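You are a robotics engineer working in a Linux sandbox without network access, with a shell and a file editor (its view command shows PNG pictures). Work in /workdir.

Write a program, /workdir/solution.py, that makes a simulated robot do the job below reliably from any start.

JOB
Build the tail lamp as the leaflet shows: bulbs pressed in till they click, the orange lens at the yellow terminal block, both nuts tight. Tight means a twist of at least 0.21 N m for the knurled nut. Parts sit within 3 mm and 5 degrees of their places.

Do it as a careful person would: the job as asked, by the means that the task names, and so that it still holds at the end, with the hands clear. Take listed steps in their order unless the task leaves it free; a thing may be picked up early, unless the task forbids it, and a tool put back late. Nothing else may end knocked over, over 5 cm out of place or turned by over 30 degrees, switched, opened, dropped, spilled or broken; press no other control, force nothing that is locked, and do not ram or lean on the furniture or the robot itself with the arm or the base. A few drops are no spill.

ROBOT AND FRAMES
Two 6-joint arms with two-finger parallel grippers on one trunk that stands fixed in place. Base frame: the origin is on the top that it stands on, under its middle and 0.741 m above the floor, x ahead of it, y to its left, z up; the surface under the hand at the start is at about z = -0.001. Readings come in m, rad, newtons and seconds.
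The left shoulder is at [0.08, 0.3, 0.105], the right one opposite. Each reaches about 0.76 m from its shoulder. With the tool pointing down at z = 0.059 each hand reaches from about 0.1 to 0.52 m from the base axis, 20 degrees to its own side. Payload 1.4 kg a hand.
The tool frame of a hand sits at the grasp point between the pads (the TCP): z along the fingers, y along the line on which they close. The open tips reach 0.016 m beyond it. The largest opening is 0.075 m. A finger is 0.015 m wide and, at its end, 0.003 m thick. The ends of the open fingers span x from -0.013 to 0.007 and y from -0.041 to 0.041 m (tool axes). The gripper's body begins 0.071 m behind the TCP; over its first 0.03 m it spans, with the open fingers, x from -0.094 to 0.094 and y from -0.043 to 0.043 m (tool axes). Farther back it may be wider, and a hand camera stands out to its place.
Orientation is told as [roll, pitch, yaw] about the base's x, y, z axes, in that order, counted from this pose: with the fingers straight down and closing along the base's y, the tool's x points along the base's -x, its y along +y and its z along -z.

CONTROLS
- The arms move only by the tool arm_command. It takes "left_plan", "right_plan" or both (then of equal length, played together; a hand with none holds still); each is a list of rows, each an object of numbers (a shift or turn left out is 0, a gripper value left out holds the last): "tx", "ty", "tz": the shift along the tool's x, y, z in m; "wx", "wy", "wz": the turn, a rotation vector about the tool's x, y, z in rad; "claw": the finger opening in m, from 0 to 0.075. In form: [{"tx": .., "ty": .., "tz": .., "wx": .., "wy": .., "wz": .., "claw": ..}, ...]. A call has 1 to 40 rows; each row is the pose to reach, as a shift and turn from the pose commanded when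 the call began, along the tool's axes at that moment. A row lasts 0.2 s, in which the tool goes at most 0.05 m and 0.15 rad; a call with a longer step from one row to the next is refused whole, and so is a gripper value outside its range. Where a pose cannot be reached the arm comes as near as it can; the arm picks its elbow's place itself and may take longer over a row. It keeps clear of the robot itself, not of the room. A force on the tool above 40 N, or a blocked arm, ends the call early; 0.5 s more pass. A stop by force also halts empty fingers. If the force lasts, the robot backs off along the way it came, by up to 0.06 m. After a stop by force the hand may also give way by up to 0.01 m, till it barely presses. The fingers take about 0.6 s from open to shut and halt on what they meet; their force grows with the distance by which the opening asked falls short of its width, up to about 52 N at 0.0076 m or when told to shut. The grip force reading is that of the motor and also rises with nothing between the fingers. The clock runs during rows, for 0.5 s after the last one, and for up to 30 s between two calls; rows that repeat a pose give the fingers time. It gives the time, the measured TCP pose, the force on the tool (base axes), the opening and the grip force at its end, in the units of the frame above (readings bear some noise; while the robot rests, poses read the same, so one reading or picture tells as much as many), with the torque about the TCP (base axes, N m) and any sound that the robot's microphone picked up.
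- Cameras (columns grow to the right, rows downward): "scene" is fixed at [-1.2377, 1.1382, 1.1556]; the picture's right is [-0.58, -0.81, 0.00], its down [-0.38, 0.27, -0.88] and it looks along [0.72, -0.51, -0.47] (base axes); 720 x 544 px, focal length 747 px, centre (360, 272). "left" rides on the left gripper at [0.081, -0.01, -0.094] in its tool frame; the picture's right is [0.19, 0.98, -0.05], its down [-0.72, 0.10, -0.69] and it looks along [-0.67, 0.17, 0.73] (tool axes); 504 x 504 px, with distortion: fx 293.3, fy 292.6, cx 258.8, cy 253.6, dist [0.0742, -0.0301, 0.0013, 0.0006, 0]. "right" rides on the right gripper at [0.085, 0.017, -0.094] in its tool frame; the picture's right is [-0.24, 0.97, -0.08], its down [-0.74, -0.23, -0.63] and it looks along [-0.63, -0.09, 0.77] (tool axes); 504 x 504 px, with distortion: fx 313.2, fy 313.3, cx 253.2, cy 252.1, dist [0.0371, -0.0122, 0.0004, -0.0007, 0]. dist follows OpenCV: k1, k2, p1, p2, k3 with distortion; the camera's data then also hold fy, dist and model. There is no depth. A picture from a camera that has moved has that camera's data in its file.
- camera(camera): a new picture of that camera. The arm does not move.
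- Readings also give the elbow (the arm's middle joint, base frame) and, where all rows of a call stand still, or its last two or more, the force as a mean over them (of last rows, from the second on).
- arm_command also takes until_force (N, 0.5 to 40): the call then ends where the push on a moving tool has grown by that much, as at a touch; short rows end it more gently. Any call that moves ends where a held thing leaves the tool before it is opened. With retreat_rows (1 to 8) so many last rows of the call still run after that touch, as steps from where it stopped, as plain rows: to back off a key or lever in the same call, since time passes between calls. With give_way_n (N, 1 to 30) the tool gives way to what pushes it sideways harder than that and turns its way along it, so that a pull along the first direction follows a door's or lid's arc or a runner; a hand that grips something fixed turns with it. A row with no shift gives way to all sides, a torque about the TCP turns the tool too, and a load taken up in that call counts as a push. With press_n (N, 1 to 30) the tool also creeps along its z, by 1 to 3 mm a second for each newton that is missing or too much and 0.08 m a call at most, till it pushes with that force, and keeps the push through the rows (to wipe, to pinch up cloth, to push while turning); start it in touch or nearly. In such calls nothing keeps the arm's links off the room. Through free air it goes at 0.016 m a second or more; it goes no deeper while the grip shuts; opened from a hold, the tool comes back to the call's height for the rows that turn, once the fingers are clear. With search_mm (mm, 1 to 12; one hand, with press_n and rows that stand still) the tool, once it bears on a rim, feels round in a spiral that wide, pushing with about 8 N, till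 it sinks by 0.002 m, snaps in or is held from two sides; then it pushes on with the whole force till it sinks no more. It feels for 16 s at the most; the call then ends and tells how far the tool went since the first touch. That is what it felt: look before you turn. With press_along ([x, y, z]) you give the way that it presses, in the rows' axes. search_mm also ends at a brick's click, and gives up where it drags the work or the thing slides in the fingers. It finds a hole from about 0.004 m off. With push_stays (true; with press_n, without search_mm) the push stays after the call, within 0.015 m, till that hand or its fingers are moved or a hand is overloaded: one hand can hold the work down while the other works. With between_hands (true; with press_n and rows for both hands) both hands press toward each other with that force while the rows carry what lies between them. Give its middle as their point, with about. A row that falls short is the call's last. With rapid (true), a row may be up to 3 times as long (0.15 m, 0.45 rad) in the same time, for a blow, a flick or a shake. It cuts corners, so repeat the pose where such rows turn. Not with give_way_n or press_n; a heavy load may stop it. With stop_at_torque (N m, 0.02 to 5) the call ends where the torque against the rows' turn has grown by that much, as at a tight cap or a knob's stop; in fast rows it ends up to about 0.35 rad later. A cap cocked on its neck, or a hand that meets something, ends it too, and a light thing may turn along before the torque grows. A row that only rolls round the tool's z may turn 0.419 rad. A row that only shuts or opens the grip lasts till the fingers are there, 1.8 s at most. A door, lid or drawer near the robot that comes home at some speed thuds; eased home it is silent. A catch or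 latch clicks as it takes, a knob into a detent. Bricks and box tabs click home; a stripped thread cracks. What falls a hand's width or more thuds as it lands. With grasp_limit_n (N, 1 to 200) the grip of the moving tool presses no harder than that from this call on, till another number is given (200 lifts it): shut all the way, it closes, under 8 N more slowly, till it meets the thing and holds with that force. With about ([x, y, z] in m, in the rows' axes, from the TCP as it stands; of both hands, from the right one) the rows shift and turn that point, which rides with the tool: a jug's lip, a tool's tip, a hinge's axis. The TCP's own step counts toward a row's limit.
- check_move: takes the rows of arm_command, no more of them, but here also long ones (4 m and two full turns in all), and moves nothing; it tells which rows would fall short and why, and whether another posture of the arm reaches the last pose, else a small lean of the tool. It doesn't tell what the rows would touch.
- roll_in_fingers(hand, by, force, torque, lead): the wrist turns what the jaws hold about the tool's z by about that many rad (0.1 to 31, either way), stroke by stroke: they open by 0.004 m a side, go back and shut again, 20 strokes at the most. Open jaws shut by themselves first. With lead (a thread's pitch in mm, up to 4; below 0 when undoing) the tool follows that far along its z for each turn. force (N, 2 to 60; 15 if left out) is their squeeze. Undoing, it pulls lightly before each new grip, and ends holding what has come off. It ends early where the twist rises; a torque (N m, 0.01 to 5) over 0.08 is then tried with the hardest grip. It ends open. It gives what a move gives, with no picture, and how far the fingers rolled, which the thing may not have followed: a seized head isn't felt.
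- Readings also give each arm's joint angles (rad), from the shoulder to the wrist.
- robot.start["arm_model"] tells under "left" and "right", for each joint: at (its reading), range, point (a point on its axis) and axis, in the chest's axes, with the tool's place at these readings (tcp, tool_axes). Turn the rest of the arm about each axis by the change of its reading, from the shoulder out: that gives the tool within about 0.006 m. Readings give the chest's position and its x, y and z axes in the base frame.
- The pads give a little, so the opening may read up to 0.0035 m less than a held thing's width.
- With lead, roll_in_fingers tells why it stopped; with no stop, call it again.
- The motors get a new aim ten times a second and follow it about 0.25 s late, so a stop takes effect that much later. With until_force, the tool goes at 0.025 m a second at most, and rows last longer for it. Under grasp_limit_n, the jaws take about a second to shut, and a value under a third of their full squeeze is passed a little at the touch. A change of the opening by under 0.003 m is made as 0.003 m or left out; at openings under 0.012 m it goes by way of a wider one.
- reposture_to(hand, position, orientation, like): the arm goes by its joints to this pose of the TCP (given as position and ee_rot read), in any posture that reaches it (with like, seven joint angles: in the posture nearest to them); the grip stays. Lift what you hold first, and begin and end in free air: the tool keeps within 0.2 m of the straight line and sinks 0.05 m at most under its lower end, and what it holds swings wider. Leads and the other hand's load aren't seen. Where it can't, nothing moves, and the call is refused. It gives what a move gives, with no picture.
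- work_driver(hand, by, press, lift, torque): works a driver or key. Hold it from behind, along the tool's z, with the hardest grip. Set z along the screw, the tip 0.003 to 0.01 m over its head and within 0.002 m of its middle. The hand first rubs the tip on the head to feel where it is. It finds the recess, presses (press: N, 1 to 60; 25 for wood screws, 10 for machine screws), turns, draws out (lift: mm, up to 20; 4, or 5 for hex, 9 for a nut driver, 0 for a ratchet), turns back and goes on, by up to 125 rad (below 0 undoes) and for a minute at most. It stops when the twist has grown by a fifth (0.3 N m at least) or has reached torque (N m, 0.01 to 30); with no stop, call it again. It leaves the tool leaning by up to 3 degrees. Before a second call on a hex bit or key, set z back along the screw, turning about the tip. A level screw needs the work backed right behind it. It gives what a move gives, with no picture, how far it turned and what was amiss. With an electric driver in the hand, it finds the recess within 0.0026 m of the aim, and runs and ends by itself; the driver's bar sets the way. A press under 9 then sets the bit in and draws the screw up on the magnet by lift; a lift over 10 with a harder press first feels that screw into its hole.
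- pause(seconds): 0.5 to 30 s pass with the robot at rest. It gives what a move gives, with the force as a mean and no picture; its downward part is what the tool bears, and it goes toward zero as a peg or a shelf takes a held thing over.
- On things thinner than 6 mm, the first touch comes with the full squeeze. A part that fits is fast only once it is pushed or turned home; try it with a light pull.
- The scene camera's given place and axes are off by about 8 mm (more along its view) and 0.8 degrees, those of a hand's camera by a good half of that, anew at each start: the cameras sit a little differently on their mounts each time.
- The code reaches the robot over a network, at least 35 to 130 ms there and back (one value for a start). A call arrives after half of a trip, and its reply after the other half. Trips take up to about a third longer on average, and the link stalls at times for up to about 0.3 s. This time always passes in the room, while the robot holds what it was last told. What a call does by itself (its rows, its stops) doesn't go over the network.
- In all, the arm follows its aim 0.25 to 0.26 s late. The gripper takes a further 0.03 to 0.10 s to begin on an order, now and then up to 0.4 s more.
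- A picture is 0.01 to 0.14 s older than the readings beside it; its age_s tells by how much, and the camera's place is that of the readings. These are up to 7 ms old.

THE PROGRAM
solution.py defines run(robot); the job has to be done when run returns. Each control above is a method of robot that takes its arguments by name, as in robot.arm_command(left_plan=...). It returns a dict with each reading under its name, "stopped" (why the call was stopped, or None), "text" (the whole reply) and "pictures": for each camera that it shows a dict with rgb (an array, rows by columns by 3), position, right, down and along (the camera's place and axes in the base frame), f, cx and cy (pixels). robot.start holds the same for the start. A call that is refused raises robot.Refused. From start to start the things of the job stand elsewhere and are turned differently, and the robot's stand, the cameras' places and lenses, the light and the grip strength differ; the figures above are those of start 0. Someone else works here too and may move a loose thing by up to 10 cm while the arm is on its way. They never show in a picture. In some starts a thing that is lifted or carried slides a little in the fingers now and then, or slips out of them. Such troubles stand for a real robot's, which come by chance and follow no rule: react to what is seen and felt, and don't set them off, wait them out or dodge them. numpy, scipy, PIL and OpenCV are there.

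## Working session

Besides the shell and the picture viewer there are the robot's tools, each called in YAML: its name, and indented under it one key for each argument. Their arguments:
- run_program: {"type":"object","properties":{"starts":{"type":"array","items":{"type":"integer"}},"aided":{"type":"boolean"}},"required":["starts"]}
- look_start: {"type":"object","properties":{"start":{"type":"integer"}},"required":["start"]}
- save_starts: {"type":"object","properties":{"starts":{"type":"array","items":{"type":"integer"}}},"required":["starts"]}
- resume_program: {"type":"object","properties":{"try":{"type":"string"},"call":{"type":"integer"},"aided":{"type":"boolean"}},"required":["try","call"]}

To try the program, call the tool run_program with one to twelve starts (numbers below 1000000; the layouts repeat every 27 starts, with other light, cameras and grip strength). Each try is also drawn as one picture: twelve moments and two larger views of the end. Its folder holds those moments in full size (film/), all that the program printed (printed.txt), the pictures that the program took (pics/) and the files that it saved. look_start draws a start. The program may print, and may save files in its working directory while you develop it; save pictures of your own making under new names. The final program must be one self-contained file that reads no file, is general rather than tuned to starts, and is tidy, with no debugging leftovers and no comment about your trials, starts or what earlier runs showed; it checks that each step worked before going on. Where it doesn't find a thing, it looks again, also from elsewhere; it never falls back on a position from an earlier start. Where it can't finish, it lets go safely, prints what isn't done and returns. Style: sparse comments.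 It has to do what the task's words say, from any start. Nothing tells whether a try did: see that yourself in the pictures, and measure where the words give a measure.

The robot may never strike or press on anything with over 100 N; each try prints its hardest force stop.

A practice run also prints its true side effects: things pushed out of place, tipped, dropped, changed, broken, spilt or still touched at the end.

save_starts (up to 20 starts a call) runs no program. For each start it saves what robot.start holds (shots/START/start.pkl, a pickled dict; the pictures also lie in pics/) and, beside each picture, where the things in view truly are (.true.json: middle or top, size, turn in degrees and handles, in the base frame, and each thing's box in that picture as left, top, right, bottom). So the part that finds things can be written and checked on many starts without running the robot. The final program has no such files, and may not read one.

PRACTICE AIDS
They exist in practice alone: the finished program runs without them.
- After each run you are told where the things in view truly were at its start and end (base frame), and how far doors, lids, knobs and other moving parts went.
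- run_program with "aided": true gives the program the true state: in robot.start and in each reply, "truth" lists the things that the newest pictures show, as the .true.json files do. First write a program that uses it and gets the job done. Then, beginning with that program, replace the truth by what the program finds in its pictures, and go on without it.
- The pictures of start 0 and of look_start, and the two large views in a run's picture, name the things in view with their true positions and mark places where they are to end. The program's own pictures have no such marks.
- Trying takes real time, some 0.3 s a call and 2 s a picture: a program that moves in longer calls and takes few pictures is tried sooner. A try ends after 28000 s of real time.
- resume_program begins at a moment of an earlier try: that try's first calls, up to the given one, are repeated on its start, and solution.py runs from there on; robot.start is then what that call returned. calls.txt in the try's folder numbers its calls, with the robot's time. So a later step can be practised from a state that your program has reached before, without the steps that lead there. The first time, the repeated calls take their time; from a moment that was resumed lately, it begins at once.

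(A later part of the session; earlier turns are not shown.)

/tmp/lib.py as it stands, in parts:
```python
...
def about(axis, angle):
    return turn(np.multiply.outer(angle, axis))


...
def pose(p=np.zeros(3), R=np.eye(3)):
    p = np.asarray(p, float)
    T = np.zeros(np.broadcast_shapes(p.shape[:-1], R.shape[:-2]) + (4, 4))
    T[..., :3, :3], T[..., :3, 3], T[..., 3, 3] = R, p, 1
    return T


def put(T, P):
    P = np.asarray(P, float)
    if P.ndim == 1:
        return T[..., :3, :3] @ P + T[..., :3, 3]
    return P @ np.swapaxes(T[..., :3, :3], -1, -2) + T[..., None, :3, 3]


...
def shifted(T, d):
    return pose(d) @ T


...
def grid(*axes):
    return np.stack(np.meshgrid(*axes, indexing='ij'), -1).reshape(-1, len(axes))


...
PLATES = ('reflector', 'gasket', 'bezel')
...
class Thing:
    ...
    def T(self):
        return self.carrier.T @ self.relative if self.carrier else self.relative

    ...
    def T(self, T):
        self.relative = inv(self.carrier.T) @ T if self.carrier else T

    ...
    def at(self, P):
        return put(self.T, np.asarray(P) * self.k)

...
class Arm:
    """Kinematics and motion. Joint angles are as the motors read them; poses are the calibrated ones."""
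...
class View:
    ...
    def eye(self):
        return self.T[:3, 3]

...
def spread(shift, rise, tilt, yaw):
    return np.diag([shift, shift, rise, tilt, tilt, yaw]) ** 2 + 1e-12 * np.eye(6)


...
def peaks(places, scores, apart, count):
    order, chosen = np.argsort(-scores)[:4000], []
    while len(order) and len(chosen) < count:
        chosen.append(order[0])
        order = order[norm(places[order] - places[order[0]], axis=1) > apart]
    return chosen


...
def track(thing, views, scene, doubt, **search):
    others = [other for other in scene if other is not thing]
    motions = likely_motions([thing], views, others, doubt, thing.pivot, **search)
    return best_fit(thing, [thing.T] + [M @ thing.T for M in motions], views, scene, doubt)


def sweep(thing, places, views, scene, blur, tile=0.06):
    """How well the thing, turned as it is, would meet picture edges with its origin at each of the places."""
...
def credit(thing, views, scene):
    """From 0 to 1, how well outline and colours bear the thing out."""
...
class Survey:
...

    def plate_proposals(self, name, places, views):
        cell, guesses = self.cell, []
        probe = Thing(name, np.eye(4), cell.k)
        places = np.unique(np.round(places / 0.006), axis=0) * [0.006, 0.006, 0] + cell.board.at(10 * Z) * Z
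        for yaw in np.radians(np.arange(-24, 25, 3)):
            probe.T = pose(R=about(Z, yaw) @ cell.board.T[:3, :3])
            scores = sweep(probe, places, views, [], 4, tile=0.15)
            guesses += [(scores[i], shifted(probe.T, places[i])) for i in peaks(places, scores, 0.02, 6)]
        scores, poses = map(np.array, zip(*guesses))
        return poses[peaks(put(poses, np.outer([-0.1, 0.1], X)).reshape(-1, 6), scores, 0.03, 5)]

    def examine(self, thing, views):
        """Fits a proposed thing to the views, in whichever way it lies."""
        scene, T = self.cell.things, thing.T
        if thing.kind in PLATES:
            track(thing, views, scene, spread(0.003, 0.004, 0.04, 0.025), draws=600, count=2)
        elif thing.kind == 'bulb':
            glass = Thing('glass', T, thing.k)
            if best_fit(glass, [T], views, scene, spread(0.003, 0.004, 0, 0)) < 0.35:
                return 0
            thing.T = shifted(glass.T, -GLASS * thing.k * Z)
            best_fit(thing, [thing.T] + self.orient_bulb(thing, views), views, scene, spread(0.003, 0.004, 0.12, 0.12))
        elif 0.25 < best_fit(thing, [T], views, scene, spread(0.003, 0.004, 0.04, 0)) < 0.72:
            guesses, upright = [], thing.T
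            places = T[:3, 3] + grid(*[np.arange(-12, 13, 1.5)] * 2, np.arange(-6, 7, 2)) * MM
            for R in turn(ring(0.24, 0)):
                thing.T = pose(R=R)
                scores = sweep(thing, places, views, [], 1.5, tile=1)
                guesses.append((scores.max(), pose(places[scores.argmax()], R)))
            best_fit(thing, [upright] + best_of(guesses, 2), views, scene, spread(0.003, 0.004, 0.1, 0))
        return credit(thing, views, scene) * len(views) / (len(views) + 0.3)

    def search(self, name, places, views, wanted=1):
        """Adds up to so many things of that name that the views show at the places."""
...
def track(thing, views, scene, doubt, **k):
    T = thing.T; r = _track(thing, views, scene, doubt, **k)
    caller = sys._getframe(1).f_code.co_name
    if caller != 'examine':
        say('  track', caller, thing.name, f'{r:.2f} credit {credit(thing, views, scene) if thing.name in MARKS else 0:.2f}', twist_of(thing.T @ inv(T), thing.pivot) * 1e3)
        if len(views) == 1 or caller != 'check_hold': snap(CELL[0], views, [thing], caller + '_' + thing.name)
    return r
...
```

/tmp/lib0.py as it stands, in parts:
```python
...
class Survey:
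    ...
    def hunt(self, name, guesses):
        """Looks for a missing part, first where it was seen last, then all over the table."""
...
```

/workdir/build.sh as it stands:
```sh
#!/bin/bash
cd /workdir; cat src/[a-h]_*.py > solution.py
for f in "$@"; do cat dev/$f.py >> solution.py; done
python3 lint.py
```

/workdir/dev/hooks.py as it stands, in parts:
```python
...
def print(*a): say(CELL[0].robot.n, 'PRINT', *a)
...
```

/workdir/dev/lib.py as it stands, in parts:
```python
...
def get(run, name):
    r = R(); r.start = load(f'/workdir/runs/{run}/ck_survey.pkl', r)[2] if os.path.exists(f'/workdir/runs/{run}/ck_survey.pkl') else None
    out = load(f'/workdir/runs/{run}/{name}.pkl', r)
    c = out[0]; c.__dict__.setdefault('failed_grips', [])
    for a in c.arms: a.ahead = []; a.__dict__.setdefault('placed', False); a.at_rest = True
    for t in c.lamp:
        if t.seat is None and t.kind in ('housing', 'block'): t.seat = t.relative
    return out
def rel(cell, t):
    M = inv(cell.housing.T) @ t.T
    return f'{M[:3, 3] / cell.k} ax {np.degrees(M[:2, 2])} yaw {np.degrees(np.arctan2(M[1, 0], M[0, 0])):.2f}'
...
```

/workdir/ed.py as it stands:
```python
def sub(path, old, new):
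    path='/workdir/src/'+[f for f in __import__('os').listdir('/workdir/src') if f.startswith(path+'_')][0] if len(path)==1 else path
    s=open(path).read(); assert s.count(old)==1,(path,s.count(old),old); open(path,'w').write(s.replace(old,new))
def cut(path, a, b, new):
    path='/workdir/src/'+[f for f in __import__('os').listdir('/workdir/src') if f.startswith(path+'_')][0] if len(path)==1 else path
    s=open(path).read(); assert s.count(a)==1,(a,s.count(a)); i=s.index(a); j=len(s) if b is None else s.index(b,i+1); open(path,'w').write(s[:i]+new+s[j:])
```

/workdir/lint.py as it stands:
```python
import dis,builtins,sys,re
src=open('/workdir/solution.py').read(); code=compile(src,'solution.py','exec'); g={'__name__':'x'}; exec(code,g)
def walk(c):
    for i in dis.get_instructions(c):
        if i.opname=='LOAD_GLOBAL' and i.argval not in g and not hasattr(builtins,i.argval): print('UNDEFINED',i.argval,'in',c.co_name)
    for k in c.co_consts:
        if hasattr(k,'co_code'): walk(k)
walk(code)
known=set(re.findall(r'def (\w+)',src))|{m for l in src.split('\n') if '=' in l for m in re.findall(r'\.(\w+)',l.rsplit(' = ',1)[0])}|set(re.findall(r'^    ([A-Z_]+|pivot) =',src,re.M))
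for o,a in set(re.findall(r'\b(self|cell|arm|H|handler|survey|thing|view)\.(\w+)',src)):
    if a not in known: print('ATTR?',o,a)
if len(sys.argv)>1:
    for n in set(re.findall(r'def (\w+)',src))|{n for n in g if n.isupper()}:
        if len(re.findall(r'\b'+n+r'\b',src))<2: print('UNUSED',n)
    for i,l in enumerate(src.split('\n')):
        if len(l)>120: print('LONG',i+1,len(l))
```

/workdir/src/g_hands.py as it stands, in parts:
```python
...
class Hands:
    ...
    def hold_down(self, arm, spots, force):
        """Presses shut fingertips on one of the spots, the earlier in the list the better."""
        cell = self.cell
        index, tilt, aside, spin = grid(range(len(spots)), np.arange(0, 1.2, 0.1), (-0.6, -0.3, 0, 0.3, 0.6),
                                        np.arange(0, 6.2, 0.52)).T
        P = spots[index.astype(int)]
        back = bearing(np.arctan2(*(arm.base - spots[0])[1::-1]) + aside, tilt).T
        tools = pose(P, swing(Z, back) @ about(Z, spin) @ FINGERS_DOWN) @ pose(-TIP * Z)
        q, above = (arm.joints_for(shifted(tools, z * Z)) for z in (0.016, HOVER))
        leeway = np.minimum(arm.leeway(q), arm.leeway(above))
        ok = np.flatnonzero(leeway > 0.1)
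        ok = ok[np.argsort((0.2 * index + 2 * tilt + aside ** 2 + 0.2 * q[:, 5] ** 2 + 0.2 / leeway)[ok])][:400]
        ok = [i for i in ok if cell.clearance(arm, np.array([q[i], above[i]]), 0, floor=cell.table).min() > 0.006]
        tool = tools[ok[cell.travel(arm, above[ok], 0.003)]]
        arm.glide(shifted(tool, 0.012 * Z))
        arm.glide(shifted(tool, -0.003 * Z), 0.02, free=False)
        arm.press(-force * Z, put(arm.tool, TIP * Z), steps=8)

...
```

```bash
cd /workdir && cat src/d_vision.py
```

```text
# ---------------------------------------------------------------- pictures

def greenness(rgb):
    return np.log((rgb[..., 1] + 10) / (rgb[..., 0] + 10))


def looks(tint, rgb):
    r, g, b = np.moveaxis(rgb, -1, 0)
    value = rgb.max(-1)
    saturation, warmth = 1 - (rgb.min(-1) + 1) / (value + 1), (g - b) / np.maximum(r - b, 1)
    return {'white': (saturation < 0.3) & (value > 80),
            'red': (r == value) & (saturation > 0.45) & (warmth < 0.22),
            'orange': (saturation > 0.45) & (warmth > 0.25) & (warmth < 0.9),
            'brass': (saturation > 0.3) & (warmth > 0.3) & (warmth < 1.4),
            'cork': (saturation > 0.3) & (warmth > 0.2) & (warmth < 0.9) & (value > 75),
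            'black': (saturation < 0.3) | (value < 75)}[tint]


class View:
    """One picture with its camera. T takes camera coordinates to the base frame."""
    BINS = 8

    def __init__(self, picture):
        self.rgb = np.ascontiguousarray(picture['rgb'])
        self.focal = np.array([picture['f'], picture.get('fy', picture['f'])])
        self.centre = np.array([picture['cx'], picture['cy']]) - 0.5
        self.distortion = [float(v) for v in picture.get('dist', np.zeros(5))]
        axes = np.column_stack([picture['right'], picture['down'], picture['along']])
        self.T = pose(picture['position'], Rotation.from_matrix(axes).as_matrix())
        self.image = cv2.GaussianBlur(self.rgb.astype(np.float32), (0, 0), 0.7)
        self.free = np.zeros(self.rgb.shape[:2], np.uint8)
        self.free[3:-3, 3:-3] = 1
        self.maps, self.distances = {}, None

    @property
    def eye(self):
        return self.T[:3, 3]

    pivot = eye

    def lens(self, C):
        depth = np.maximum(C[..., 2], 1e-3)
        x, y = C[..., 0] / depth, C[..., 1] / depth
        k1, k2, p1, p2, k3 = self.distortion
        r = np.minimum(x * x + y * y, 2.2)
        gain = 1 + r * (k1 + r * (k2 + r * k3)) + 2 * np.clip(p1 * y + p2 * x, -0.01, 0.01)
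        return np.stack([x * gain + p2 * r, y * gain + p1 * r], -1) * self.focal + self.centre

    def project(self, P):
        return self.lens((P - self.eye) @ self.T[:3, :3])

    def cells(self, uv):
        rows, columns = self.free.shape
        return np.clip(uv[..., 1] + 0.5, 0, rows - 1).astype(int), np.clip(uv[..., 0] + 0.5, 0, columns - 1).astype(int)

    def sees(self, P):
        return (self.free[self.cells(self.project(P))] > 0) & ((P - self.eye) @ self.T[:3, 2] > 0.02)

    def colours(self, uv):
        uv = uv.astype(np.float32)
        flat = uv.reshape(-1, uv.shape[-2], 2)
        return cv2.remap(self.image, flat, None, cv2.INTER_LINEAR, borderMode=cv2.BORDER_REPLICATE).reshape(
            uv.shape[:-1] + (3,))

    def blank(self, P, margin):
        """Leaves out what the convex hull of the points covers."""
        P = P[(P - self.eye) @ self.T[:3, 2] > 0.02]
        if len(P) > 2:
            hull = cv2.convexHull(np.clip(self.project(P), -3000, 3000).round().astype(np.int32))
            cv2.fillConvexPoly(self.free, hull, 0)
            cv2.polylines(self.free, [hull], True, 0, 2 * margin)

    def edge_distances(self):
        if self.distances is None:
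            root = 16 * np.sqrt(cv2.GaussianBlur(self.image, (0, 0), 0.7) + 8)
            gx, gy = (cv2.Sobel(root, cv2.CV_32F, *order, scale=0.125) for order in ((1, 0), (0, 1)))
            xx, yy, xy = (cv2.transform(a * b, np.ones((1, 3))) for a, b in ((gx, gx), (gy, gy), (gx, gy)))
            normal, strength = 0.5 * np.arctan2(2 * xy, xx - yy), np.sqrt(xx + yy)
            floor = max(2.0, 3.0 * float(np.percentile(strength[::4, ::4], 30)))
            parts = [(20 * strength * f(normal)).astype(np.int16) for f in (np.cos, np.sin)]
            found = cv2.Canny(*parts, 20 * floor, 34 * floor, L2gradient=True) > 0
            slot = np.floor(normal / np.pi * self.BINS).astype(int) % self.BINS
            self.distances = np.array([np.minimum(8 * cv2.distanceTransform(
                np.uint8(~(found & ((slot == b) | (slot == (b - 1) % self.BINS)))), cv2.DIST_L2, 3), 255)
                for b in range(self.BINS)], np.uint8)
        return self.distances

    def edge_map(self, blur):
        """For each edge direction: how near an edge is, less what chance would give round about."""
        if blur not in self.maps:
            table = (120 * np.exp(-0.5 * (np.arange(256) / 8 / blur) ** 2)).astype(np.uint8)
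            size = int(16 + 10 * blur)
            near = [cv2.LUT(d, table) for d in self.edge_distances()]
            self.maps[blur] = np.array([m.view(np.int8) - cv2.blur(m, (size, size)).view(np.int8) for m in near])
        return self.maps[blur]

    def normals(self, P, tangent):
        uv = self.project(P)
        t = unit(self.project(P + 2e-4 * tangent) - uv)
        return uv, np.stack([-t[..., 1], t[..., 0]], -1)

    def evidence(self, uv, normal, blur):
        slot = np.round(np.arctan2(normal[..., 1], normal[..., 0]) / np.pi * self.BINS).astype(int) % self.BINS
        cells = self.cells(uv)
        return self.edge_map(blur)[(slot, *cells)] * self.free[cells] / 120

    def match(self, P, tangent, reach, green_inside=False):
        """The likeliest picture edge across each model point: its place, normal and weight."""
        uv, normal = self.normals(P, tangent)
        steps = np.arange(-reach - 1, reach + 1.01, 0.5)
        across = uv[:, None] + normal[:, None] * steps[:, None]
        sideways = normal[:, None, ::-1] * [1, -1]
        profile = sum(self.colours(across + k * sideways) for k in (-1, 0, 1)) / 3
        slope = norm(profile[:, 2:] - profile[:, :-2], axis=2)
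        slope *= 8 / np.sqrt(profile.mean((1, 2)) + 8)[:, None]
        inner = slope[:, 1:-1]
        merit = np.sqrt(inner) * np.exp(-0.8 * (steps[2:-2] / reach) ** 2)
        merit *= (inner >= slope[:, :-2]) & (inner > slope[:, 2:]) & (inner > 2)
        if green_inside:
            green = greenness(profile)
            merit *= green[:, :-4] - green[:, 4:] > 0.08
        best, rows = merit.argmax(1), np.arange(len(P))
        a, b, c = (slope[rows, best + i] for i in range(3))
        found = merit[rows, best] > 0
        shift = np.where(found, steps[best + 2] + 0.25 * (a - c) / np.minimum(a - 2 * b + c, -1e-6), 0)
        return uv + normal * shift[:, None], normal, found * np.minimum(b / 6, 1)


def unhidden(view, P, things):
    keep = np.ones(len(P), bool)
    if len(P):
        middle = P.mean(0)
        spread = norm(P - middle, axis=1).max()
        for thing in things:
            if to_segment(thing.pivot, view.eye, middle) < thing.reach + spread:
                keep &= ~thing.hides(view.eye, P)
    return keep


def outline(thing, view, scene):
    """The edge points that the view shows, except where they graze something in front."""
    P, tangent = thing.edges(view.eye)
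    keep = view.sees(P)
    P, tangent = P[keep], tangent[keep]
    aside = np.cross(tangent, P - view.eye)
    aside = 0.008 * aside + 0.002 * unit(aside)
    others = [other for other in scene if other is not thing and other.T[2, 3] > thing.T[2, 3] - 0.002]
    keep = unhidden(view, np.vstack([P + aside, P - aside]), others).reshape(2, -1).all(0)
    keep &= unhidden(view, P, [other for other in scene if other is not thing])
    return P[keep], tangent[keep]


def agreement(thing, views, scene):
    """The visible points of the thing's outline, and how far the pictures bear out each."""
    pieces = [(np.zeros((0, 3)), np.zeros(0))]
    for view in views:
        P, tangent = outline(thing, view, scene)
        if len(P):
            target, normal, weight = view.match(P, tangent, 2, thing.kind == 'board')
            near = np.abs(((view.project(P) - target) * normal).sum(1)) < 0.9
            if thing.kind == 'bulb':
                local = thing.local(P)
                within = view.cells(view.project(thing.at(local * [0.65, 0.65, 0.7] + 2 * Z)))
                near &= looks('brass', view.image[within]) | (local[:, 2] > 16)
            pieces.append((P, np.minimum(1.5 * weight, 1) * near))
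    return joined(pieces)


def support(thing, views, scene):
    """The share of the thing's visible outline that the pictures bear out, and its number of points."""
    good = agreement(thing, views, scene)[1]
    return good.sum() / (len(good) + 4), len(good)


def tint_share(tint, P, views, scene):
    """For each point: the share of the views showing it in which it has that tint, and their number."""
    votes = counts = np.zeros(len(P))
    for view in views:
        shown = view.sees(P)
        shown[shown] = unhidden(view, P[shown], scene)
        votes, counts = votes + shown * looks(tint, view.image[view.cells(view.project(P))]), counts + shown
    return votes / np.maximum(counts, 1), counts


def spread(shift, rise, tilt, yaw):
    return np.diag([shift, shift, rise, tilt, tilt, yaw]) ** 2 + 1e-12 * np.eye(6)


def fit(things, views, scene, doubts, reaches=(5, 3, 2, 1.5), noise=0.7):
    """Moves the things and cameras named in doubts, within their covariances, so that outlines meet edges.

    Returns the covariance that is left for each.
    """
    slots = {body: slice(6 * i, 6 * i + 6) for i, body in enumerate(doubts)}
    prior, moved = block_diag(*map(inv, doubts.values())), np.zeros(6 * len(slots))
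    for stage, reach in enumerate(reaches):
        if stage % 2 == 0:
            outlines = [(thing, view, *outline(thing, view, scene)) for thing in things for view in views]
            outlines = [(thing, view, thing.local(P), T @ thing.T[:3, :3]) for thing, view, P, T in outlines if len(P)]
        matches = [view.match(thing.at(P), T @ thing.T[:3, :3].T, reach, thing.kind == 'board')
                   for thing, view, P, T in outlines]
        for _ in range(3):
            A, b = prior.copy(), -prior @ moved
            for (thing, view, local, _), (target, normal, weight) in zip(outlines, matches):
                P = thing.at(local)
                values = ((view.project(P + 1e-5 * np.eye(4, 3)[:, None]) - target) * normal).sum(-1)
                miss, slope = values[3], (values[:3] - values[3]).T / 1e-5
                weight = weight / (1 + (miss / max(0.45, reach / 4)) ** 2) ** (1 + (reach <= 2)) / noise ** 2
                blocks = [(slots[body], sign * np.c_[slope, np.cross(P - body.pivot, slope)])
                          for body, sign in ((thing, 1), (thing.carrier, 1), (view, -1)) if body in slots]
                for rows, J in blocks:
                    b[rows] -= J.T @ (weight * miss)
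                    for columns, K in blocks:
                        A[rows, columns] += J.T @ (weight[:, None] * K)
            step = np.linalg.solve(A, b)
            moved += step
            for body, slot in slots.items():
                body.T = twist(step[slot], body.pivot) @ body.T
    covariance = inv(A)
    return {body: covariance[slot, slot] for body, slot in slots.items()}


def rate(motions, outlines, blur):
    """How well the outlines would meet picture edges after each of the motions."""
    total = np.zeros(len(motions))
    for view, P, tangent in outlines:
        thin = len(P) // 90 + 1
        P, tangent = P[::thin], tangent[::thin]
        for first in range(0, len(motions), 2000):
            M = motions[first:first + 2000]
            uv, normal = view.normals(put(M, P), tangent @ np.swapaxes(M[:, :3, :3], 1, 2))
            total[first:first + 2000] += thin * view.evidence(uv, normal, blur).sum(1)
    return total


def best_of(rated, count):
    return [entry for _, entry in sorted(rated, key=lambda pair: -pair[0])[:count]]


def peaks(places, scores, apart, count):
    order, chosen = np.argsort(-scores)[:4000], []
    while len(order) and len(chosen) < count:
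        chosen.append(order[0])
        order = order[norm(places[order] - places[order[0]], axis=1) > apart]
    return chosen


def likely_motions(things, views, scene, doubt, pivot, draws=2500, count=5):
    """Random search for the common motions of the things that bring them onto picture edges."""
    outlines = []
    for view in views:
        P, tangent = joined([thing.edges(view.eye) for thing in things])
        uv = view.project(P)
        keep = (np.abs(uv - view.centre) < view.centre + 40).all(1)
        keep &= unhidden(view, P, scene)
        if keep.any():
            outlines.append((view, P[keep], tangent[keep]))
    root = np.linalg.cholesky(doubt)
    x = RNG.normal(size=(draws, 6)) @ root.T
    marks = things[0].pivot + things[0].reach * np.vstack([np.eye(3), -np.eye(3)])
    places = views[0].project(put(twist(x, pivot), marks)).reshape(draws, -1)
    found = []
    for best in x[peaks(places, rate(twist(x, pivot), outlines, 4), 16, count)]:
        for size, blur in ((0.3, 4), (0.15, 4), (0.1, 1.5), (0.05, 1.5)):
            near = best + size * np.r_[np.zeros((1, 6)), RNG.normal(size=(120, 6))] @ root.T
            best = near[rate(twist(near, pivot), outlines, blur).argmax()]
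        found.append(twist(best, pivot))
    return found


def best_fit(thing, starts, views, scene, doubt):
    """Fits the thing from each start, leaves it at the best result and returns its support."""
    results = []
    for thing.T in starts:
        fit([thing], views, scene, {thing: doubt})
        share, count = support(thing, views, scene)
        results.append(((share - 0.25) * count, share, thing.T))
    _, share, thing.T = max(results, key=lambda result: result[0])
    return share


def orient_bulb(bulb, axes, views, scene):
    """With the glass where it is: the likeliest poses among those with these axes, by the look of the brass base."""
    scene, start, glass, results = [other for other in scene if other is not bulb], bulb.T, bulb.pivot, []
    for axis in axes:
        bulb.T = pose(glass - GLASS * bulb.k * axis, swing(start[:3, 2], axis) @ start[:3, :3])
        spots = bulb.at(grid((-3, 3), (-3, 3), (3, 7, 11)))
        shares, counts = tint_share('brass', spots, views, [Thing('glass', pose(glass), 1.15 * bulb.k)] + scene)
        edges = sum(view.evidence(*view.normals(*outline(bulb, view, scene)), 1.5).sum() for view in views)
        results.append(((shares @ counts + 2) / (counts.sum() + 4) * (edges + 1), bulb.T))
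    bulb.T = start
    return best_of(results, 3)


def track(thing, views, scene, doubt, **search):
    others = [other for other in scene if other is not thing]
    motions = likely_motions([thing], views, others, doubt, thing.pivot, **search)
    return best_fit(thing, [thing.T] + [M @ thing.T for M in motions], views, scene, doubt)


def sweep(thing, places, views, scene, blur, tile=0.06):
    """How well the thing, turned as it is, would meet picture edges with its origin at each of the places."""
    scores, counts, start = np.zeros(len(places)), np.zeros(len(places)), thing.T
    tiles = np.floor(places[:, :2] / tile) @ [1000, 1]
    for key in np.unique(tiles):
        members = np.flatnonzero(tiles == key)
        middle = places[members].mean(0)
        thing.T = pose(middle, start[:3, :3])
        for view in views:
            if not view.sees(places[members]).any() and thing.reach < tile:
                continue
            P, tangent = thing.edges(view.eye)
            thin = len(P) // (40 if thing.reach < 0.05 else 90) + 1
            P, normal = P[::thin], view.normals(P[::thin], tangent[::thin])[1]
            shown = members[unhidden(view, places[members] - middle + thing.pivot, scene)]
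            uv = view.project(P + (places[shown] - middle)[:, None])
            scores[shown] += view.evidence(uv, normal, blur).sum(1) / len(P)
            counts[shown] += view.free[view.cells(uv)].mean(1)
    thing.T = start
    return scores / (counts + 0.7)
```

```bash
cd /workdir && cat ed.py smoke.py dev/lib.py && cat dev/t62.py && ls runs/039_start180/*hunt*.pkl runs/039_start176/*hunt*.pkl runs/041_start186/*hunt*.pkl
```

```text
def sub(path, old, new):
    path='/workdir/src/'+[f for f in __import__('os').listdir('/workdir/src') if f.startswith(path+'_')][0] if len(path)==1 else path
    s=open(path).read(); assert s.count(old)==1,(path,s.count(old),old); open(path,'w').write(s.replace(old,new))
def cut(path, a, b, new):
    path='/workdir/src/'+[f for f in __import__('os').listdir('/workdir/src') if f.startswith(path+'_')][0] if len(path)==1 else path
    s=open(path).read(); assert s.count(a)==1,(a,s.count(a)); i=s.index(a); j=len(s) if b is None else s.index(b,i+1); open(path,'w').write(s[:i]+new+s[j:])
import runpy, pickle, os
os.makedirs('/tmp/smoke', exist_ok=True); os.chdir('/tmp/smoke'); open('log.txt','w')
class R:
    class Refused(Exception): pass
    start = pickle.load(open('/workdir/shots/1/start.pkl','rb'))
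    def check_move(self, **k): return {'text': 'ok'}
    def arm_command(self, **k): raise self.Refused('smoke')
    camera = pause = arm_command
runpy.run_path('/workdir/solution.py')['run'](R())
print(open('log.txt').read()[-700:])
import sys, subprocess, os
os.environ['OMP_NUM_THREADS']='1'
subprocess.run(['bash','-c','cat src/[a-h]_*.py dev/dbg.py > /tmp/lib0.py'],cwd='/workdir'); sys.path.insert(0,'/tmp')
from lib0 import *
class R:
    class Refused(Exception): pass
    def check_move(self, **k): return {'text': 'ok'}
def get(run, name):
    r = R(); r.start = load(f'/workdir/runs/{run}/ck_survey.pkl', r)[2] if os.path.exists(f'/workdir/runs/{run}/ck_survey.pkl') else None
    out = load(f'/workdir/runs/{run}/{name}.pkl', r)
    c = out[0]; c.__dict__.setdefault('failed_grips', [])
    for a in c.arms: a.ahead = []; a.__dict__.setdefault('placed', False); a.at_rest = True
    for t in c.lamp:
        if t.seat is None and t.kind in ('housing', 'block'): t.seat = t.relative
    return out
def rel(cell, t):
    M = inv(cell.housing.T) @ t.T
    return f'{M[:3, 3] / cell.k} ax {np.degrees(M[:2, 2])} yaw {np.degrees(np.arctan2(M[1, 0], M[0, 0])):.2f}'
def ideal(cell):
    def send(self, aims, claw=None, **o):
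        self.aim = np.array(aims[-1]); self.q = self.aim - self.bias
        if claw is not None: self.gap = claw
        if self.held: self.held.T = self.tool @ self.grip
        return True
    Arm.send = send
    Arm.trace = lambda self, path, claw=None, free=True, **o: self.send([path[-1] + self.bias], claw)
    Arm.fingers = lambda self, gap, force=0: setattr(self, 'gap', gap)
# whole job with ideal motion and no vision: catches typos
from lib import *
import lib0
run=sys.argv[1]; cell=get(run,'ck_survey')[0]; ideal(cell)
view=cell.blank_view(cell.left,cell.robot.start['pictures']['left']); view.free[:]=0
Cell.photo=lambda s,a:view
Cell.anchor=lambda *a,**k:None
Hands.check_hold=lambda *a:None
Hands.observe=lambda *a:[view]
lib0.track=lambda *a,**k:1
cur=[None]; n=[0]
_g=Hands.grasp
def grasp(s,arm,t,p): cur[0]=t; _g(s,arm,t,p)
Hands.grasp=grasp
def fingers(self,gap,force=0):
    self.gap=gap or WIDTH[cur[0].kind]*cell.k-.001
    n[0]+=force==200 and not gap; self.moment=np.array([0,0,.5 if n[0]%2==0 and force==200 else .08])
Arm.fingers=fingers
Arm.settle=Arm.press=lambda *a,**k:None
_v=Fitting.verify
def verify(s): s.thing.T=cell.housing.T@s.seat(s.thing); _v(s); print('ok',s.name,end='; ')
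Fitting.verify=verify
_h=Fitting.has_entered; m=[0]
def he(s,t):
    m[0]+=1; return _h(s,t) and m[0]%3>0
Fitting.has_entered=he
job=Job.__new__(Job); job.cell,job.hands=cell,Hands(cell); job.fittings=[Fitting(cell,*s) for s in Job.STEPS]
job.work(); job.withdraw(); print(job.undone)
runs/039_start176/d0115_hunt.pkl
runs/039_start176/d0282_hunt.pkl
runs/039_start180/d0110_hunt.pkl
runs/039_start180/d0255_hunt.pkl
runs/039_start180/d0302_hunt.pkl
runs/039_start180/d0381_hunt.pkl
runs/039_start180/d0661_hunt.pkl
runs/039_start180/d0714_hunt.pkl
runs/039_start180/d0749_hunt.pkl
runs/041_start186/d0227_hunt.pkl
runs/041_start186/d0651_hunt.pkl
runs/041_start186/d0686_hunt.pkl
runs/041_start186/d0722_hunt.pkl
runs/041_start186/d0759_hunt.pkl
```

```bash
cd /workdir && python3 - <<'E'
from ed import *
cut('f',"    def plate_proposals","    def examine",'''    def plate_proposals(self, name, places, views):
        """One view finds a plate on its rack; two find it wherever it has fallen."""
        cell, guesses = self.cell, []
        probe = Thing(name, np.eye(4), cell.k)
        places = np.unique(np.round(places / 0.006) * [0.006, 0.006, 0], axis=0)
        for yaw, z in grid(range(-90, 90, 3), (-4, 10, 26)) if len(views) > 1 else grid(range(-24, 25, 3), (10,)):
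            probe.T = pose(R=about(Z, np.radians(yaw)) @ cell.board.T[:3, :3])
            places[:, 2] = cell.board.at(z * Z)[2]
            scores = sweep(probe, places, views, [], 4, tile=0.15)
            guesses += [(scores[i], shifted(probe.T, places[i])) for i in peaks(places, scores, 0.02, 6)]
        scores, poses = map(np.array, zip(*guesses))
        return poses[peaks(put(poses, np.outer([-0.1, 0.1], X))[..., :2].reshape(-1, 4), scores, 0.03, 5)]

''')
sub('f','''            track(thing, views, scene, spread(0.003, 0.004, 0.04, 0.025), draws=600, count=2)
''','''            if track(thing, views, scene, spread(0.003, 0.004, 0.04, 0.025), draws=600, count=2) < 0.7 and views[1:]:
                track(thing, views, scene, spread(0.004, 0.01, 0.14, 0.025), draws=4000, count=3)
''')
sub('g',", steps=8)",")")
sub('/workdir/dev/t62.py',"Arm.settle=Arm.press=lambda *a,**k:None","Arm.settle=lambda *a,**k:None\nArm.press=lambda s,*a,**k:(setattr(s,'clicked',True),True)[1]")
E
cat > dev/t70.py <<'E'
from lib import *
import glob
for f in sorted(glob.glob('/workdir/runs/0[34][91]_start*/*hunt.pkl')):
    run,nm=f.split('/')[-2:]
    cell,views,name,places,r=get(run,nm[:-4])
    if name not in PLATES: continue
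    for t in r: cell.things.remove(t)
    S=Survey(cell); t0=time.process_time()
    new=S.search(name,S.places(places.mean(0),(0.16,0.16)),views,1)
    print(run,nm,name,[rel(cell,t) for t in r],'->',[(rel(cell,t),round(credit(t,views,cell.things),2)) for t in new],f'{time.process_time()-t0:.0f}s')
E
cd dev && python3 t70.py && python3 t62.py 039_start179
```

```text
039_start176 d0115_hunt.pkl reflector ['[443.69  -6.56  10.39] ax [ 0.67 -1.01] yaw -1.03'] -> [('[443.7   -6.58  10.4 ] ax [ 0.66 -1.38] yaw -1.02', np.float64(0.84))] 6s
039_start180 d0110_hunt.pkl reflector ['[399.1   29.98  15.87] ax [ 0.12 -6.99] yaw 0.24'] -> [('[399.06  29.89  15.94] ax [ 0.09 -6.05] yaw 0.21', np.float64(0.93))] 5s
039_start180 d0661_hunt.pkl bezel ['[424.77 144.49  12.35] ax [-0.02  0.67] yaw 0.08'] -> [('[424.78 144.49  12.24] ax [0.05 0.49] yaw 0.08', np.float64(0.9))] 7s
039_start180 d0714_hunt.pkl bezel ['[422.49 146.51  11.81] ax [-0.3   0.27] yaw -0.17'] -> [('[422.54 146.53  11.72] ax [-0.23  0.23] yaw -0.15', np.float64(0.83))] 7s
039_start180 d0749_hunt.pkl bezel ['[-0.68  0.06 40.22] ax [ 0.1  -7.83] yaw 179.94'] -> [('[-0.61  0.12 40.1 ] ax [ 0.13 -7.92] yaw -0.06', np.float64(0.67))] 6s
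041_start186 d0651_hunt.pkl bezel ['[ 0.82  0.   47.01] ax [0.88 9.8 ] yaw -0.10'] -> [('[ 0.83 -0.18 46.09] ax [ 1.74 11.17] yaw -0.09', np.float64(0.75))] 7s
041_start186 d0686_hunt.pkl bezel ['[-0.21  0.04 45.76] ax [ 1.94 10.49] yaw 0.07'] -> [('[-0.17  0.03 45.72] ax [ 2.04 10.63] yaw 0.10', np.float64(0.74))] 7s
041_start186 d0722_hunt.pkl bezel ['[-0.13 -0.06 45.93] ax [ 1.97 10.85] yaw -179.96'] -> [('[-0.11 -0.06 45.93] ax [ 1.97 10.85] yaw 0.04', np.float64(0.81))] 7s
041_start186 d0759_hunt.pkl bezel ['[-0.06 -0.08 45.98] ax [ 1.98 10.81] yaw 0.05'] -> [('[-0.   -0.09 46.01] ax [ 1.98 10.88] yaw 0.05', np.float64(0.8))] 7s
041_start198 d0632_hunt.pkl bezel ['[ 0.14  0.04 46.09] ax [-1.93 10.49] yaw 0.15'] -> [('[ 0.31  0.03 46.14] ax [-1.78 10.85] yaw 0.13', np.float64(0.85))] 7s
ok reflector; ok bulb; ok bulb; ok bulb; ok gasket; ok orange lens; ok red lens; ok white lens; ok bezel; ok nut; ok nut; []
```

```bash
cd /workdir && ./build.sh dbg hooks r_p5 && OMP_NUM_THREADS=1 python3 smoke.py && cp -r src src_045 && df -h . | tail -1 && du -sh runs && cat sm
```

```text
2 PRINT Stopped: smoke.
3 PRINT While withdrawing: smoke.
4 PRINT While withdrawing: smoke.
5 PRINT While withdrawing: smoke.
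6 PRINT While withdrawing: smoke.
6 PRINT Not fitted: reflector, bulb, bulb, bulb, gasket, orange lens, red lens, white lens, bezel, nut, nut.
cpu 0 rss 121

/dev/vda        252G   13G   69G  16% /
11G	runs
#!/bin/bash
# sm RUN : one summary per start
for d in /workdir/runs/$1_start*; do echo "== $(basename $d) steps $(grep -c VERIFY $d/log.txt) obs $(grep -c observe $d/log.txt) $(tail -1 $d/log.txt | cut -c1-30)"; grep "PRINT\|Error\|'stopped'" $d/log.txt | sed "s/  */ /g; s/; the commanded.*//; s/PRINT //; s/arm_command {'stopped': //" | cut -c1-${2:-130} | head -${3:-14}; done
```

run_program:
  starts: [187,188,189,190,191,199,204,205]

```text
start 187: the program ran to its end; ended at 1283 s after 856 calls; force stops 0; side effects: none; picture: runs/045_start187/film.png
truly, at the start (base frame, m): lamp housing middle [0.245, 0.174, 0.034], turned -88.0 degrees; reflector plate middle [0.258, -0.26, 0.019], turned -88.0 degrees; cork gasket middle [0.336, -0.258, 0.02], turned -90.0 degrees; lamp bezel middle [0.415, -0.256, 0.018], turned 92.0 degrees; orange lens middle [0.343, 0.299, 0.021], turned -177.0 degrees; red lens middle [0.341, 0.05, 0.021], turned -130.0 degrees; white lens middle [0.365, 0.158, 0.021], turned 48.0 degrees; push-in bulb middle [0.258, 0.356, 0.025], turned 58.0 degrees; push-in bulb middle [0.313, 0.357, 0.025], turned -2.0 degrees; push-in bulb middle [0.426, 0.35, 0.017], turned -21.0 degrees; knurled nut middle [0.264, 0.412, 0.015], turned 95.0 degrees; knurled nut middle [0.423, 0.438, 0.015], turned 19.0 degrees; plate board middle [0.331, -0.258, 0.008], turned -88.0 degrees; lamp board middle [0.317, 0.247, 0.007], turned -88.0 degrees; tail lamp leaflet middle [0.613, 0.035, 0.131], turned -88.0 degrees
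truly, at the end (base frame, m): lamp housing middle [0.245, 0.174, 0.034], turned -88.0 degrees; reflector plate middle [0.254, 0.174, 0.033], turned -89.0 degrees; cork gasket middle [0.252, 0.175, 0.038], turned -88.0 degrees; lamp bezel middle [0.253, 0.174, 0.045], turned 91.0 degrees; orange lens middle [0.251, 0.231, 0.049], turned 176.0 degrees; red lens middle [0.252, 0.175, 0.049], turned -155.0 degrees; white lens middle [0.254, 0.118, 0.049], turned -1.0 degrees; knurled nut middle [0.25, 0.287, 0.057], turned 148.0 degrees; knurled nut middle [0.256, 0.062, 0.057], turned 107.0 degrees; plate board middle [0.331, -0.258, 0.008], turned -88.0 degrees; lamp board middle [0.317, 0.247, 0.007], turned -88.0 degrees; tail lamp leaflet middle [0.613, 0.035, 0.131], turned -88.0 degrees

start 188: the program ran to its end; ended at 1165 s after 858 calls; force stops 0; side effects: none; picture: runs/045_start188/film.png
truly, at the start (base frame, m): lamp housing middle [0.272, 0.146, 0.027], turned -93.0 degrees; reflector plate middle [0.237, -0.29, 0.012], turned -93.0 degrees; cork gasket middle [0.325, -0.293, 0.013], turned 90.0 degrees; lamp bezel middle [0.407, -0.3, 0.012], turned 87.0 degrees; orange lens middle [0.375, 0.154, 0.014], turned -170.0 degrees; red lens middle [0.458, 0.22, 0.014], turned 37.0 degrees; white lens middle [0.359, 0.067, 0.014], turned -75.0 degrees; push-in bulb middle [0.331, 0.32, 0.018], turned -71.0 degrees; push-in bulb middle [0.411, 0.271, 0.01], turned 90.0 degrees; knurled nut middle [0.333, 0.375, 0.008], turned -42.0 degrees; knurled nut middle [0.432, 0.386, 0.008], turned 51.0 degrees; plate board middle [0.317, -0.295, 0.002], turned -93.0 degrees; lamp board middle [0.347, 0.21, 0.001], turned -93.0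 degrees; tail lamp leaflet middle [0.623, -0.039, 0.125], turned -92.0 degrees
truly, at the end (base frame, m): lamp housing middle [0.272, 0.146, 0.027], turned -93.0 degrees; cork gasket middle [0.279, 0.145, 0.031], turned 87.0 degrees; lamp bezel middle [0.438, -0.312, 0.012], turned 89.0 degrees; orange lens middle [0.282, 0.199, 0.042], turned 175.0 degrees; red lens middle [0.279, 0.145, 0.042], turned -14.0 degrees; white lens middle [0.276, 0.09, 0.042], turned -107.0 degrees; plate board middle [0.348, -0.31, 0.002], turned -91.0 degrees; lamp board middle [0.347, 0.209, 0.001], turned -93.0 degrees; tail lamp leaflet middle [0.623, -0.039, 0.125], turned -92.0 degrees

start 189: the program ran to its end; ended at 1387 s after 919 calls; force stops 0; side effects: none; picture: runs/045_start189/film.png
truly, at the start (base frame, m): lamp housing middle [0.231, 0.126, 0.036], turned -94.0 degrees; reflector plate middle [0.201, -0.305, 0.018], turned -94.0 degrees; cork gasket middle [0.28, -0.315, 0.019], turned 88.0 degrees; lamp bezel middle [0.356, -0.3, 0.017], turned 86.0 degrees; orange lens middle [0.421, 0.2, 0.022], turned 96.0 degrees; red lens middle [0.33, 0.12, 0.022], turned -94.0 degrees; white lens middle [0.358, 0.045, 0.022], turned 167.0 degrees; push-in bulb middle [0.32, 0.307, 0.026], turned -68.0 degrees; push-in bulb middle [0.424, 0.324, 0.018], turned 144.0 degrees; knurled nut middle [0.426, 0.388, 0.016], turned 52.0 degrees; lamp board middle [0.311, 0.193, 0.008], turned -94.0 degrees; plate board middle [0.274, -0.311, 0.008], turned -94.0 degrees; tail lamp leaflet middle [0.594, 0.015, 0.132], turned -94.0 degrees
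truly, at the end (base frame, m): lamp housing middle [0.231, 0.126, 0.036], turned -94.0 degrees; cork gasket middle [0.238, 0.125, 0.039], turned -94.0 degrees; lamp bezel middle [0.239, 0.125, 0.046], turned 86.0 degrees; orange lens middle [0.242, 0.182, 0.051], turned 71.0 degrees; red lens middle [0.238, 0.125, 0.051], turned -135.0 degrees; white lens middle [0.234, 0.068, 0.051], turned 123.0 degrees; knurled nut middle [0.248, 0.241, 0.059], turned -155.0 degrees; knurled nut middle [0.231, 0.01, 0.059], turned -164.0 degrees; plate board middle [0.274, -0.311, 0.008], turned -94.0 degrees; lamp board middle [0.311, 0.193, 0.008], turned -94.0 degrees; tail lamp leaflet middle [0.594, 0.015, 0.132], turned -94.0 degrees; pickup board middle [0.316, -0.018, -0.238], turned -94.0 degrees

start 190: the program ran to its end; ended at 1362 s after 916 calls; force stops 0; side effects: none; picture: runs/045_start190/film.png
truly, at the start (base frame, m): lamp housing middle [0.233, 0.138, 0.031], turned -88.0 degrees; reflector plate middle [0.252, -0.292, 0.014], turned -88.0 degrees; cork gasket middle [0.325, -0.292, 0.015], turned 91.0 degrees; lamp bezel middle [0.403, -0.288, 0.013], turned 92.0 degrees; orange lens middle [0.349, 0.03, 0.016], turned -134.0 degrees; red lens middle [0.361, 0.23, 0.016], turned -75.0 degrees; white lens middle [0.324, 0.12, 0.016], turned -130.0 degrees; push-in bulb middle [0.247, 0.33, 0.021], turned -164.0 degrees; push-in bulb middle [0.305, 0.332, 0.021], turned -61.0 degrees; push-in bulb middle [0.407, 0.308, 0.012], turned 116.0 degrees; knurled nut middle [0.323, 0.371, 0.01], turned 153.0 degrees; knurled nut middle [0.383, 0.404, 0.01], turned -7.0 degrees; plate board middle [0.323, -0.29, 0.003], turned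 -88.0 degrees; lamp board middle [0.309, 0.215, 0.002], turned -88.0 degrees; tail lamp leaflet middle [0.602, -0.009, 0.126], turned -89.0 degrees
truly, at the end (base frame, m): lamp housing middle [0.233, 0.139, 0.031], turned -88.0 degrees; reflector plate middle [0.241, 0.138, 0.029], turned 92.0 degrees; cork gasket middle [0.241, 0.14, 0.034], turned 92.0 degrees; lamp bezel middle [0.242, 0.139, 0.042], turned -88.0 degrees; orange lens middle [0.239, 0.199, 0.046], turned -111.0 degrees; red lens middle [0.241, 0.14, 0.046], turned -111.0 degrees; white lens middle [0.243, 0.08, 0.046], turned -153.0 degrees; knurled nut middle [0.245, 0.02, 0.055], turned 118.0 degrees; knurled nut middle [0.238, 0.258, 0.055], turned 80.0 degrees; plate board middle [0.323, -0.29, 0.003], turned -88.0 degrees; lamp board middle [0.309, 0.215, 0.002], turned -88.0 degrees; tail lamp leaflet middle [0.602, -0.009, 0.126], turned -89.0 degrees

start 191: the program ran to its end; ended at 1357 s after 990 calls; force stops 0; side effects: none; picture: runs/045_start191/film.png
truly, at the start (base frame, m): lamp housing middle [0.223, 0.158, 0.028], turned -86.0 degrees; reflector plate middle [0.253, -0.277, 0.013], turned -86.0 degrees; cork gasket middle [0.328, -0.272, 0.014], turned 94.0 degrees; lamp bezel middle [0.401, -0.274, 0.012], turned 93.0 degrees; orange lens middle [0.319, 0.085, 0.015], turned 100.0 degrees; red lens middle [0.354, 0.175, 0.015], turned -44.0 degrees; white lens middle [0.398, 0.249, 0.015], turned -2.0 degrees; push-in bulb middle [0.418, 0.317, 0.008], turned -41.0 degrees; plate board middle [0.323, -0.272, 0.002], turned -86.0 degrees; lamp board middle [0.29, 0.232, 0.002], turned -86.0 degrees; tail lamp leaflet middle [0.593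, 0.031, 0.126], turned -86.0 degrees
truly, at the end (base frame, m): lamp housing middle [0.223, 0.158, 0.028], turned -86.0 degrees; cork gasket middle [0.23, 0.159, 0.032], turned 94.0 degrees; lamp bezel middle [0.23, 0.158, 0.038], turned 94.0 degrees; orange lens middle [0.227, 0.214, 0.043], turned 120.0 degrees; red lens middle [0.231, 0.159, 0.043], turned -87.0 degrees; white lens middle [0.234, 0.104, 0.043], turned -56.0 degrees; knurled nut middle [0.238, 0.048, 0.05], turned 106.0 degrees; plate board middle [0.323, -0.272, 0.002], turned -86.0 degrees; lamp board middle [0.29, 0.232, 0.002], turned -86.0 degrees; tail lamp leaflet middle [0.593, 0.031, 0.126], turned -86.0 degrees

start 199: the program ran to its end; ended at 1264 s after 898 calls; force stops 0; side effects: none; picture: runs/045_start199/film.png
truly, at the start (base frame, m): lamp housing middle [0.236, 0.144, 0.026], turned -93.0 degrees; reflector plate middle [0.209, -0.296, 0.014], turned -93.0 degrees; cork gasket middle [0.284, -0.3, 0.015], turned 87.0 degrees; lamp bezel middle [0.371, -0.299, 0.013], turned 91.0 degrees; orange lens middle [0.367, 0.056, 0.014], turned 74.0 degrees; red lens middle [0.444, 0.265, 0.011], turned 5.0 degrees; white lens middle [0.361, 0.165, 0.014], turned 157.0 degrees; push-in bulb middle [0.326, 0.275, 0.01], turned 80.0 degrees; push-in bulb middle [0.451, 0.351, 0.003], turned 3.0 degrees; knurled nut middle [0.325, 0.377, 0.008], turned 63.0 degrees; knurled nut middle [0.388, 0.381, 0.008], turned -50.0 degrees; plate board middle [0.28, -0.299, 0.003], turned -93.0 degrees; lamp board middle [0.307, 0.205, 0.001], turned -93.0 degrees; tail lamp leaflet middle [0.584, -0.054, 0.126], turned -94.0 degrees
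truly, at the end (base frame, m): lamp housing middle [0.236, 0.144, 0.026], turned -93.0 degrees; reflector plate middle [0.244, 0.144, 0.025], turned -93.0 degrees; cork gasket middle [0.245, 0.143, 0.03], turned 87.0 degrees; lamp bezel middle [0.244, 0.143, 0.036], turned -93.0 degrees; red lens middle [0.244, 0.143, 0.04], turned -64.0 degrees; white lens middle [0.241, 0.091, 0.04], turned 95.0 degrees; knurled nut middle [0.238, 0.04, 0.047], turned 48.0 degrees; plate board middle [0.28, -0.299, 0.003], turned -93.0 degrees; lamp board middle [0.307, 0.205, 0.001], turned -93.0 degrees; tail lamp leaflet middle [0.584, -0.054, 0.126], turned -94.0 degrees

start 204: the program ran to its end; ended at 1422 s after 1023 calls; force stops 0; side effects: none; picture: runs/045_start204/film.png
truly, at the start (base frame, m): lamp housing middle [0.267, 0.124, 0.03], turned -93.0 degrees; reflector plate middle [0.24, -0.311, 0.015], turned -93.0 degrees; cork gasket middle [0.319, -0.317, 0.016], turned -93.0 degrees; lamp bezel middle [0.422, -0.317, 0.014], turned 72.0 degrees; red lens middle [0.377, 0.004, 0.017], turned -80.0 degrees; white lens middle [0.425, 0.214, 0.017], turned 166.0 degrees; push-in bulb middle [0.294, 0.3, 0.021], turned -63.0 degrees; push-in bulb middle [0.348, 0.262, 0.012], turned 48.0 degrees; push-in bulb middle [0.525, 0.231, 0.005], turned -178.0 degrees; knurled nut middle [0.269, 0.37, 0.011], turned -152.0 degrees; knurled nut middle [0.355, 0.343, 0.011], turned -133.0 degrees; plate board middle [0.315, -0.315, 0.004], turned -93.0 degrees; lamp board middle [0.342, 0.189, 0.003], turned -93.0 degrees; tail lamp leaflet middle [0.62, -0.046, 0.128], turned -93.0 degrees
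truly, at the end (base frame, m): lamp housing middle [0.267, 0.124, 0.03], turned -93.0 degrees; reflector plate middle [0.274, 0.123, 0.028], turned 87.0 degrees; cork gasket middle [0.276, 0.124, 0.033], turned 87.0 degrees; lamp bezel middle [0.275, 0.124, 0.04], turned 87.0 degrees; red lens middle [0.275, 0.124, 0.044], turned -119.0 degrees; white lens middle [0.272, 0.069, 0.044], turned 118.0 degrees; knurled nut middle [0.281, 0.234, 0.052], turned -88.0 degrees; knurled nut middle [0.269, 0.014, 0.052], turned -125.0 degrees; plate board middle [0.315, -0.315, 0.004], turned -93.0 degrees; lamp board middle [0.342, 0.189, 0.003], turned -93.0 degrees; tail lamp leaflet middle [0.62, -0.046, 0.128], turned -93.0 degrees

start 205: the program ran to its end; ended at 736 s after 569 calls; force stops 0; side effects: none; picture: runs/045_start205/film.png
truly, at the start (base frame, m): lamp housing middle [0.224, 0.198, 0.028], turned -84.0 degrees; reflector plate middle [0.262, -0.24, 0.016], turned -84.0 degrees; cork gasket middle [0.343, -0.23, 0.017], turned 95.0 degrees; lamp bezel middle [0.442, -0.222, 0.018], turned 87.0 degrees; orange lens middle [0.355, 0.306, 0.016], turned 138.0 degrees; red lens middle [0.337, 0.104, 0.016], turned 4.0 degrees; white lens middle [0.339, 0.228, 0.016], turned 34.0 degrees; plate board middle [0.341, -0.231, 0.005], turned -84.0 degrees; lamp board middle [0.285, 0.271, 0.003], turned -84.0 degrees; tail lamp leaflet middle [0.596, 0.092, 0.128], turned -85.0 degrees
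truly, at the end (base frame, m): lamp housing middle [0.197, 0.208, 0.028], turned -101.0 degrees; reflector plate middle [0.204, 0.208, 0.027], turned -101.0 degrees; cork gasket middle [0.343, -0.23, 0.017], turned 95.0 degrees; lamp bezel middle [0.442, -0.222, 0.018], turned 87.0 degrees; orange lens middle [0.356, 0.306, 0.016], turned 138.0 degrees; red lens middle [0.338, 0.104, 0.016], turned 4.0 degrees; white lens middle [0.339, 0.228, 0.016], turned 34.0 degrees; push-in bulb middle [0.214, 0.259, 0.031], turned 5.0 degrees; push-in bulb middle [0.195, 0.155, 0.031], turned 94.0 degrees; push-in bulb middle [0.205, 0.207, 0.031], turned 55.0 degrees; plate board middle [0.341, -0.231, 0.005], turned -84.0 degrees; lamp board middle [0.285, 0.271, 0.003], turned -84.0 degrees; tail lamp leaflet middle [0.596, 0.092, 0.128], turned -85.0 degrees
```

```bash
cd /workdir && ./sm 045 130 16
```

```text
== 045_start187 steps 11 obs 36 cpu 71 rss 457
856 The tail lamp is built.
== 045_start188 steps 8 obs 31 cpu 131 rss 425
252 Setback: the bulb is no longer where it was seen.
267 Setback: the bulb is no longer where it was seen.
282 Setback: the bulb is no longer where it was seen.
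406 Setback: the orange lens is no longer where it was seen.
620 Setback: the bezel is stuck where it lies.
647 Setback: the bezel is stuck where it lies.
673 Setback: the bezel is stuck where it lies.
697 Setback: the bezel is stuck where it lies.
722 Setback: the bezel is stuck where it lies.
746 Setback: the bezel is stuck where it lies.
772 Setback: the bezel is stuck where it lies.
797 Setback: the bezel is stuck where it lies.
825 Setback: the bezel is stuck where it lies.
853 Setback: the bezel is stuck where it lies.
853 Stopped: too many attempts failed.
858 Not fitted: bezel, nut, nut.
== 045_start189 steps 11 obs 41 cpu 88 rss 456
919 The tail lamp is built.
== 045_start190 steps 11 obs 47 cpu 93 rss 533
173 Setback: the bulb is no longer where it was seen.
196 Setback: the bulb is no longer where it was seen.
302 Setback: the bulb cannot be gripped as it lies.
916 The tail lamp is built.
== 045_start191 steps 11 obs 54 cpu 83 rss 467
990 The tail lamp is built.
== 045_start199 steps 11 obs 42 cpu 77 rss 410
898 The tail lamp is built.
== 045_start204 steps 11 obs 55 cpu 88 rss 456
1023 The tail lamp is built.
== 045_start205 steps 3 obs 7 cpu 76 rss 412
331 Setback: the bulb has not clicked.
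367 Setback: the bulb has not clicked.
392 Setback: the bulb is stuck where it lies.
416 Setback: the bulb is stuck where it lies.
441 Setback: the bulb is stuck where it lies.
467 Setback: the bulb is stuck where it lies.
491 Setback: the bulb is stuck where it lies.
515 Setback: the bulb is stuck where it lies.
538 Setback: the bulb is stuck where it lies.
564 Setback: the bulb is stuck where it lies.
564 Stopped: too many attempts failed.
569 Not fitted: bulb, gasket, orange lens, red lens, white lens, bezel, nut, nut.
```

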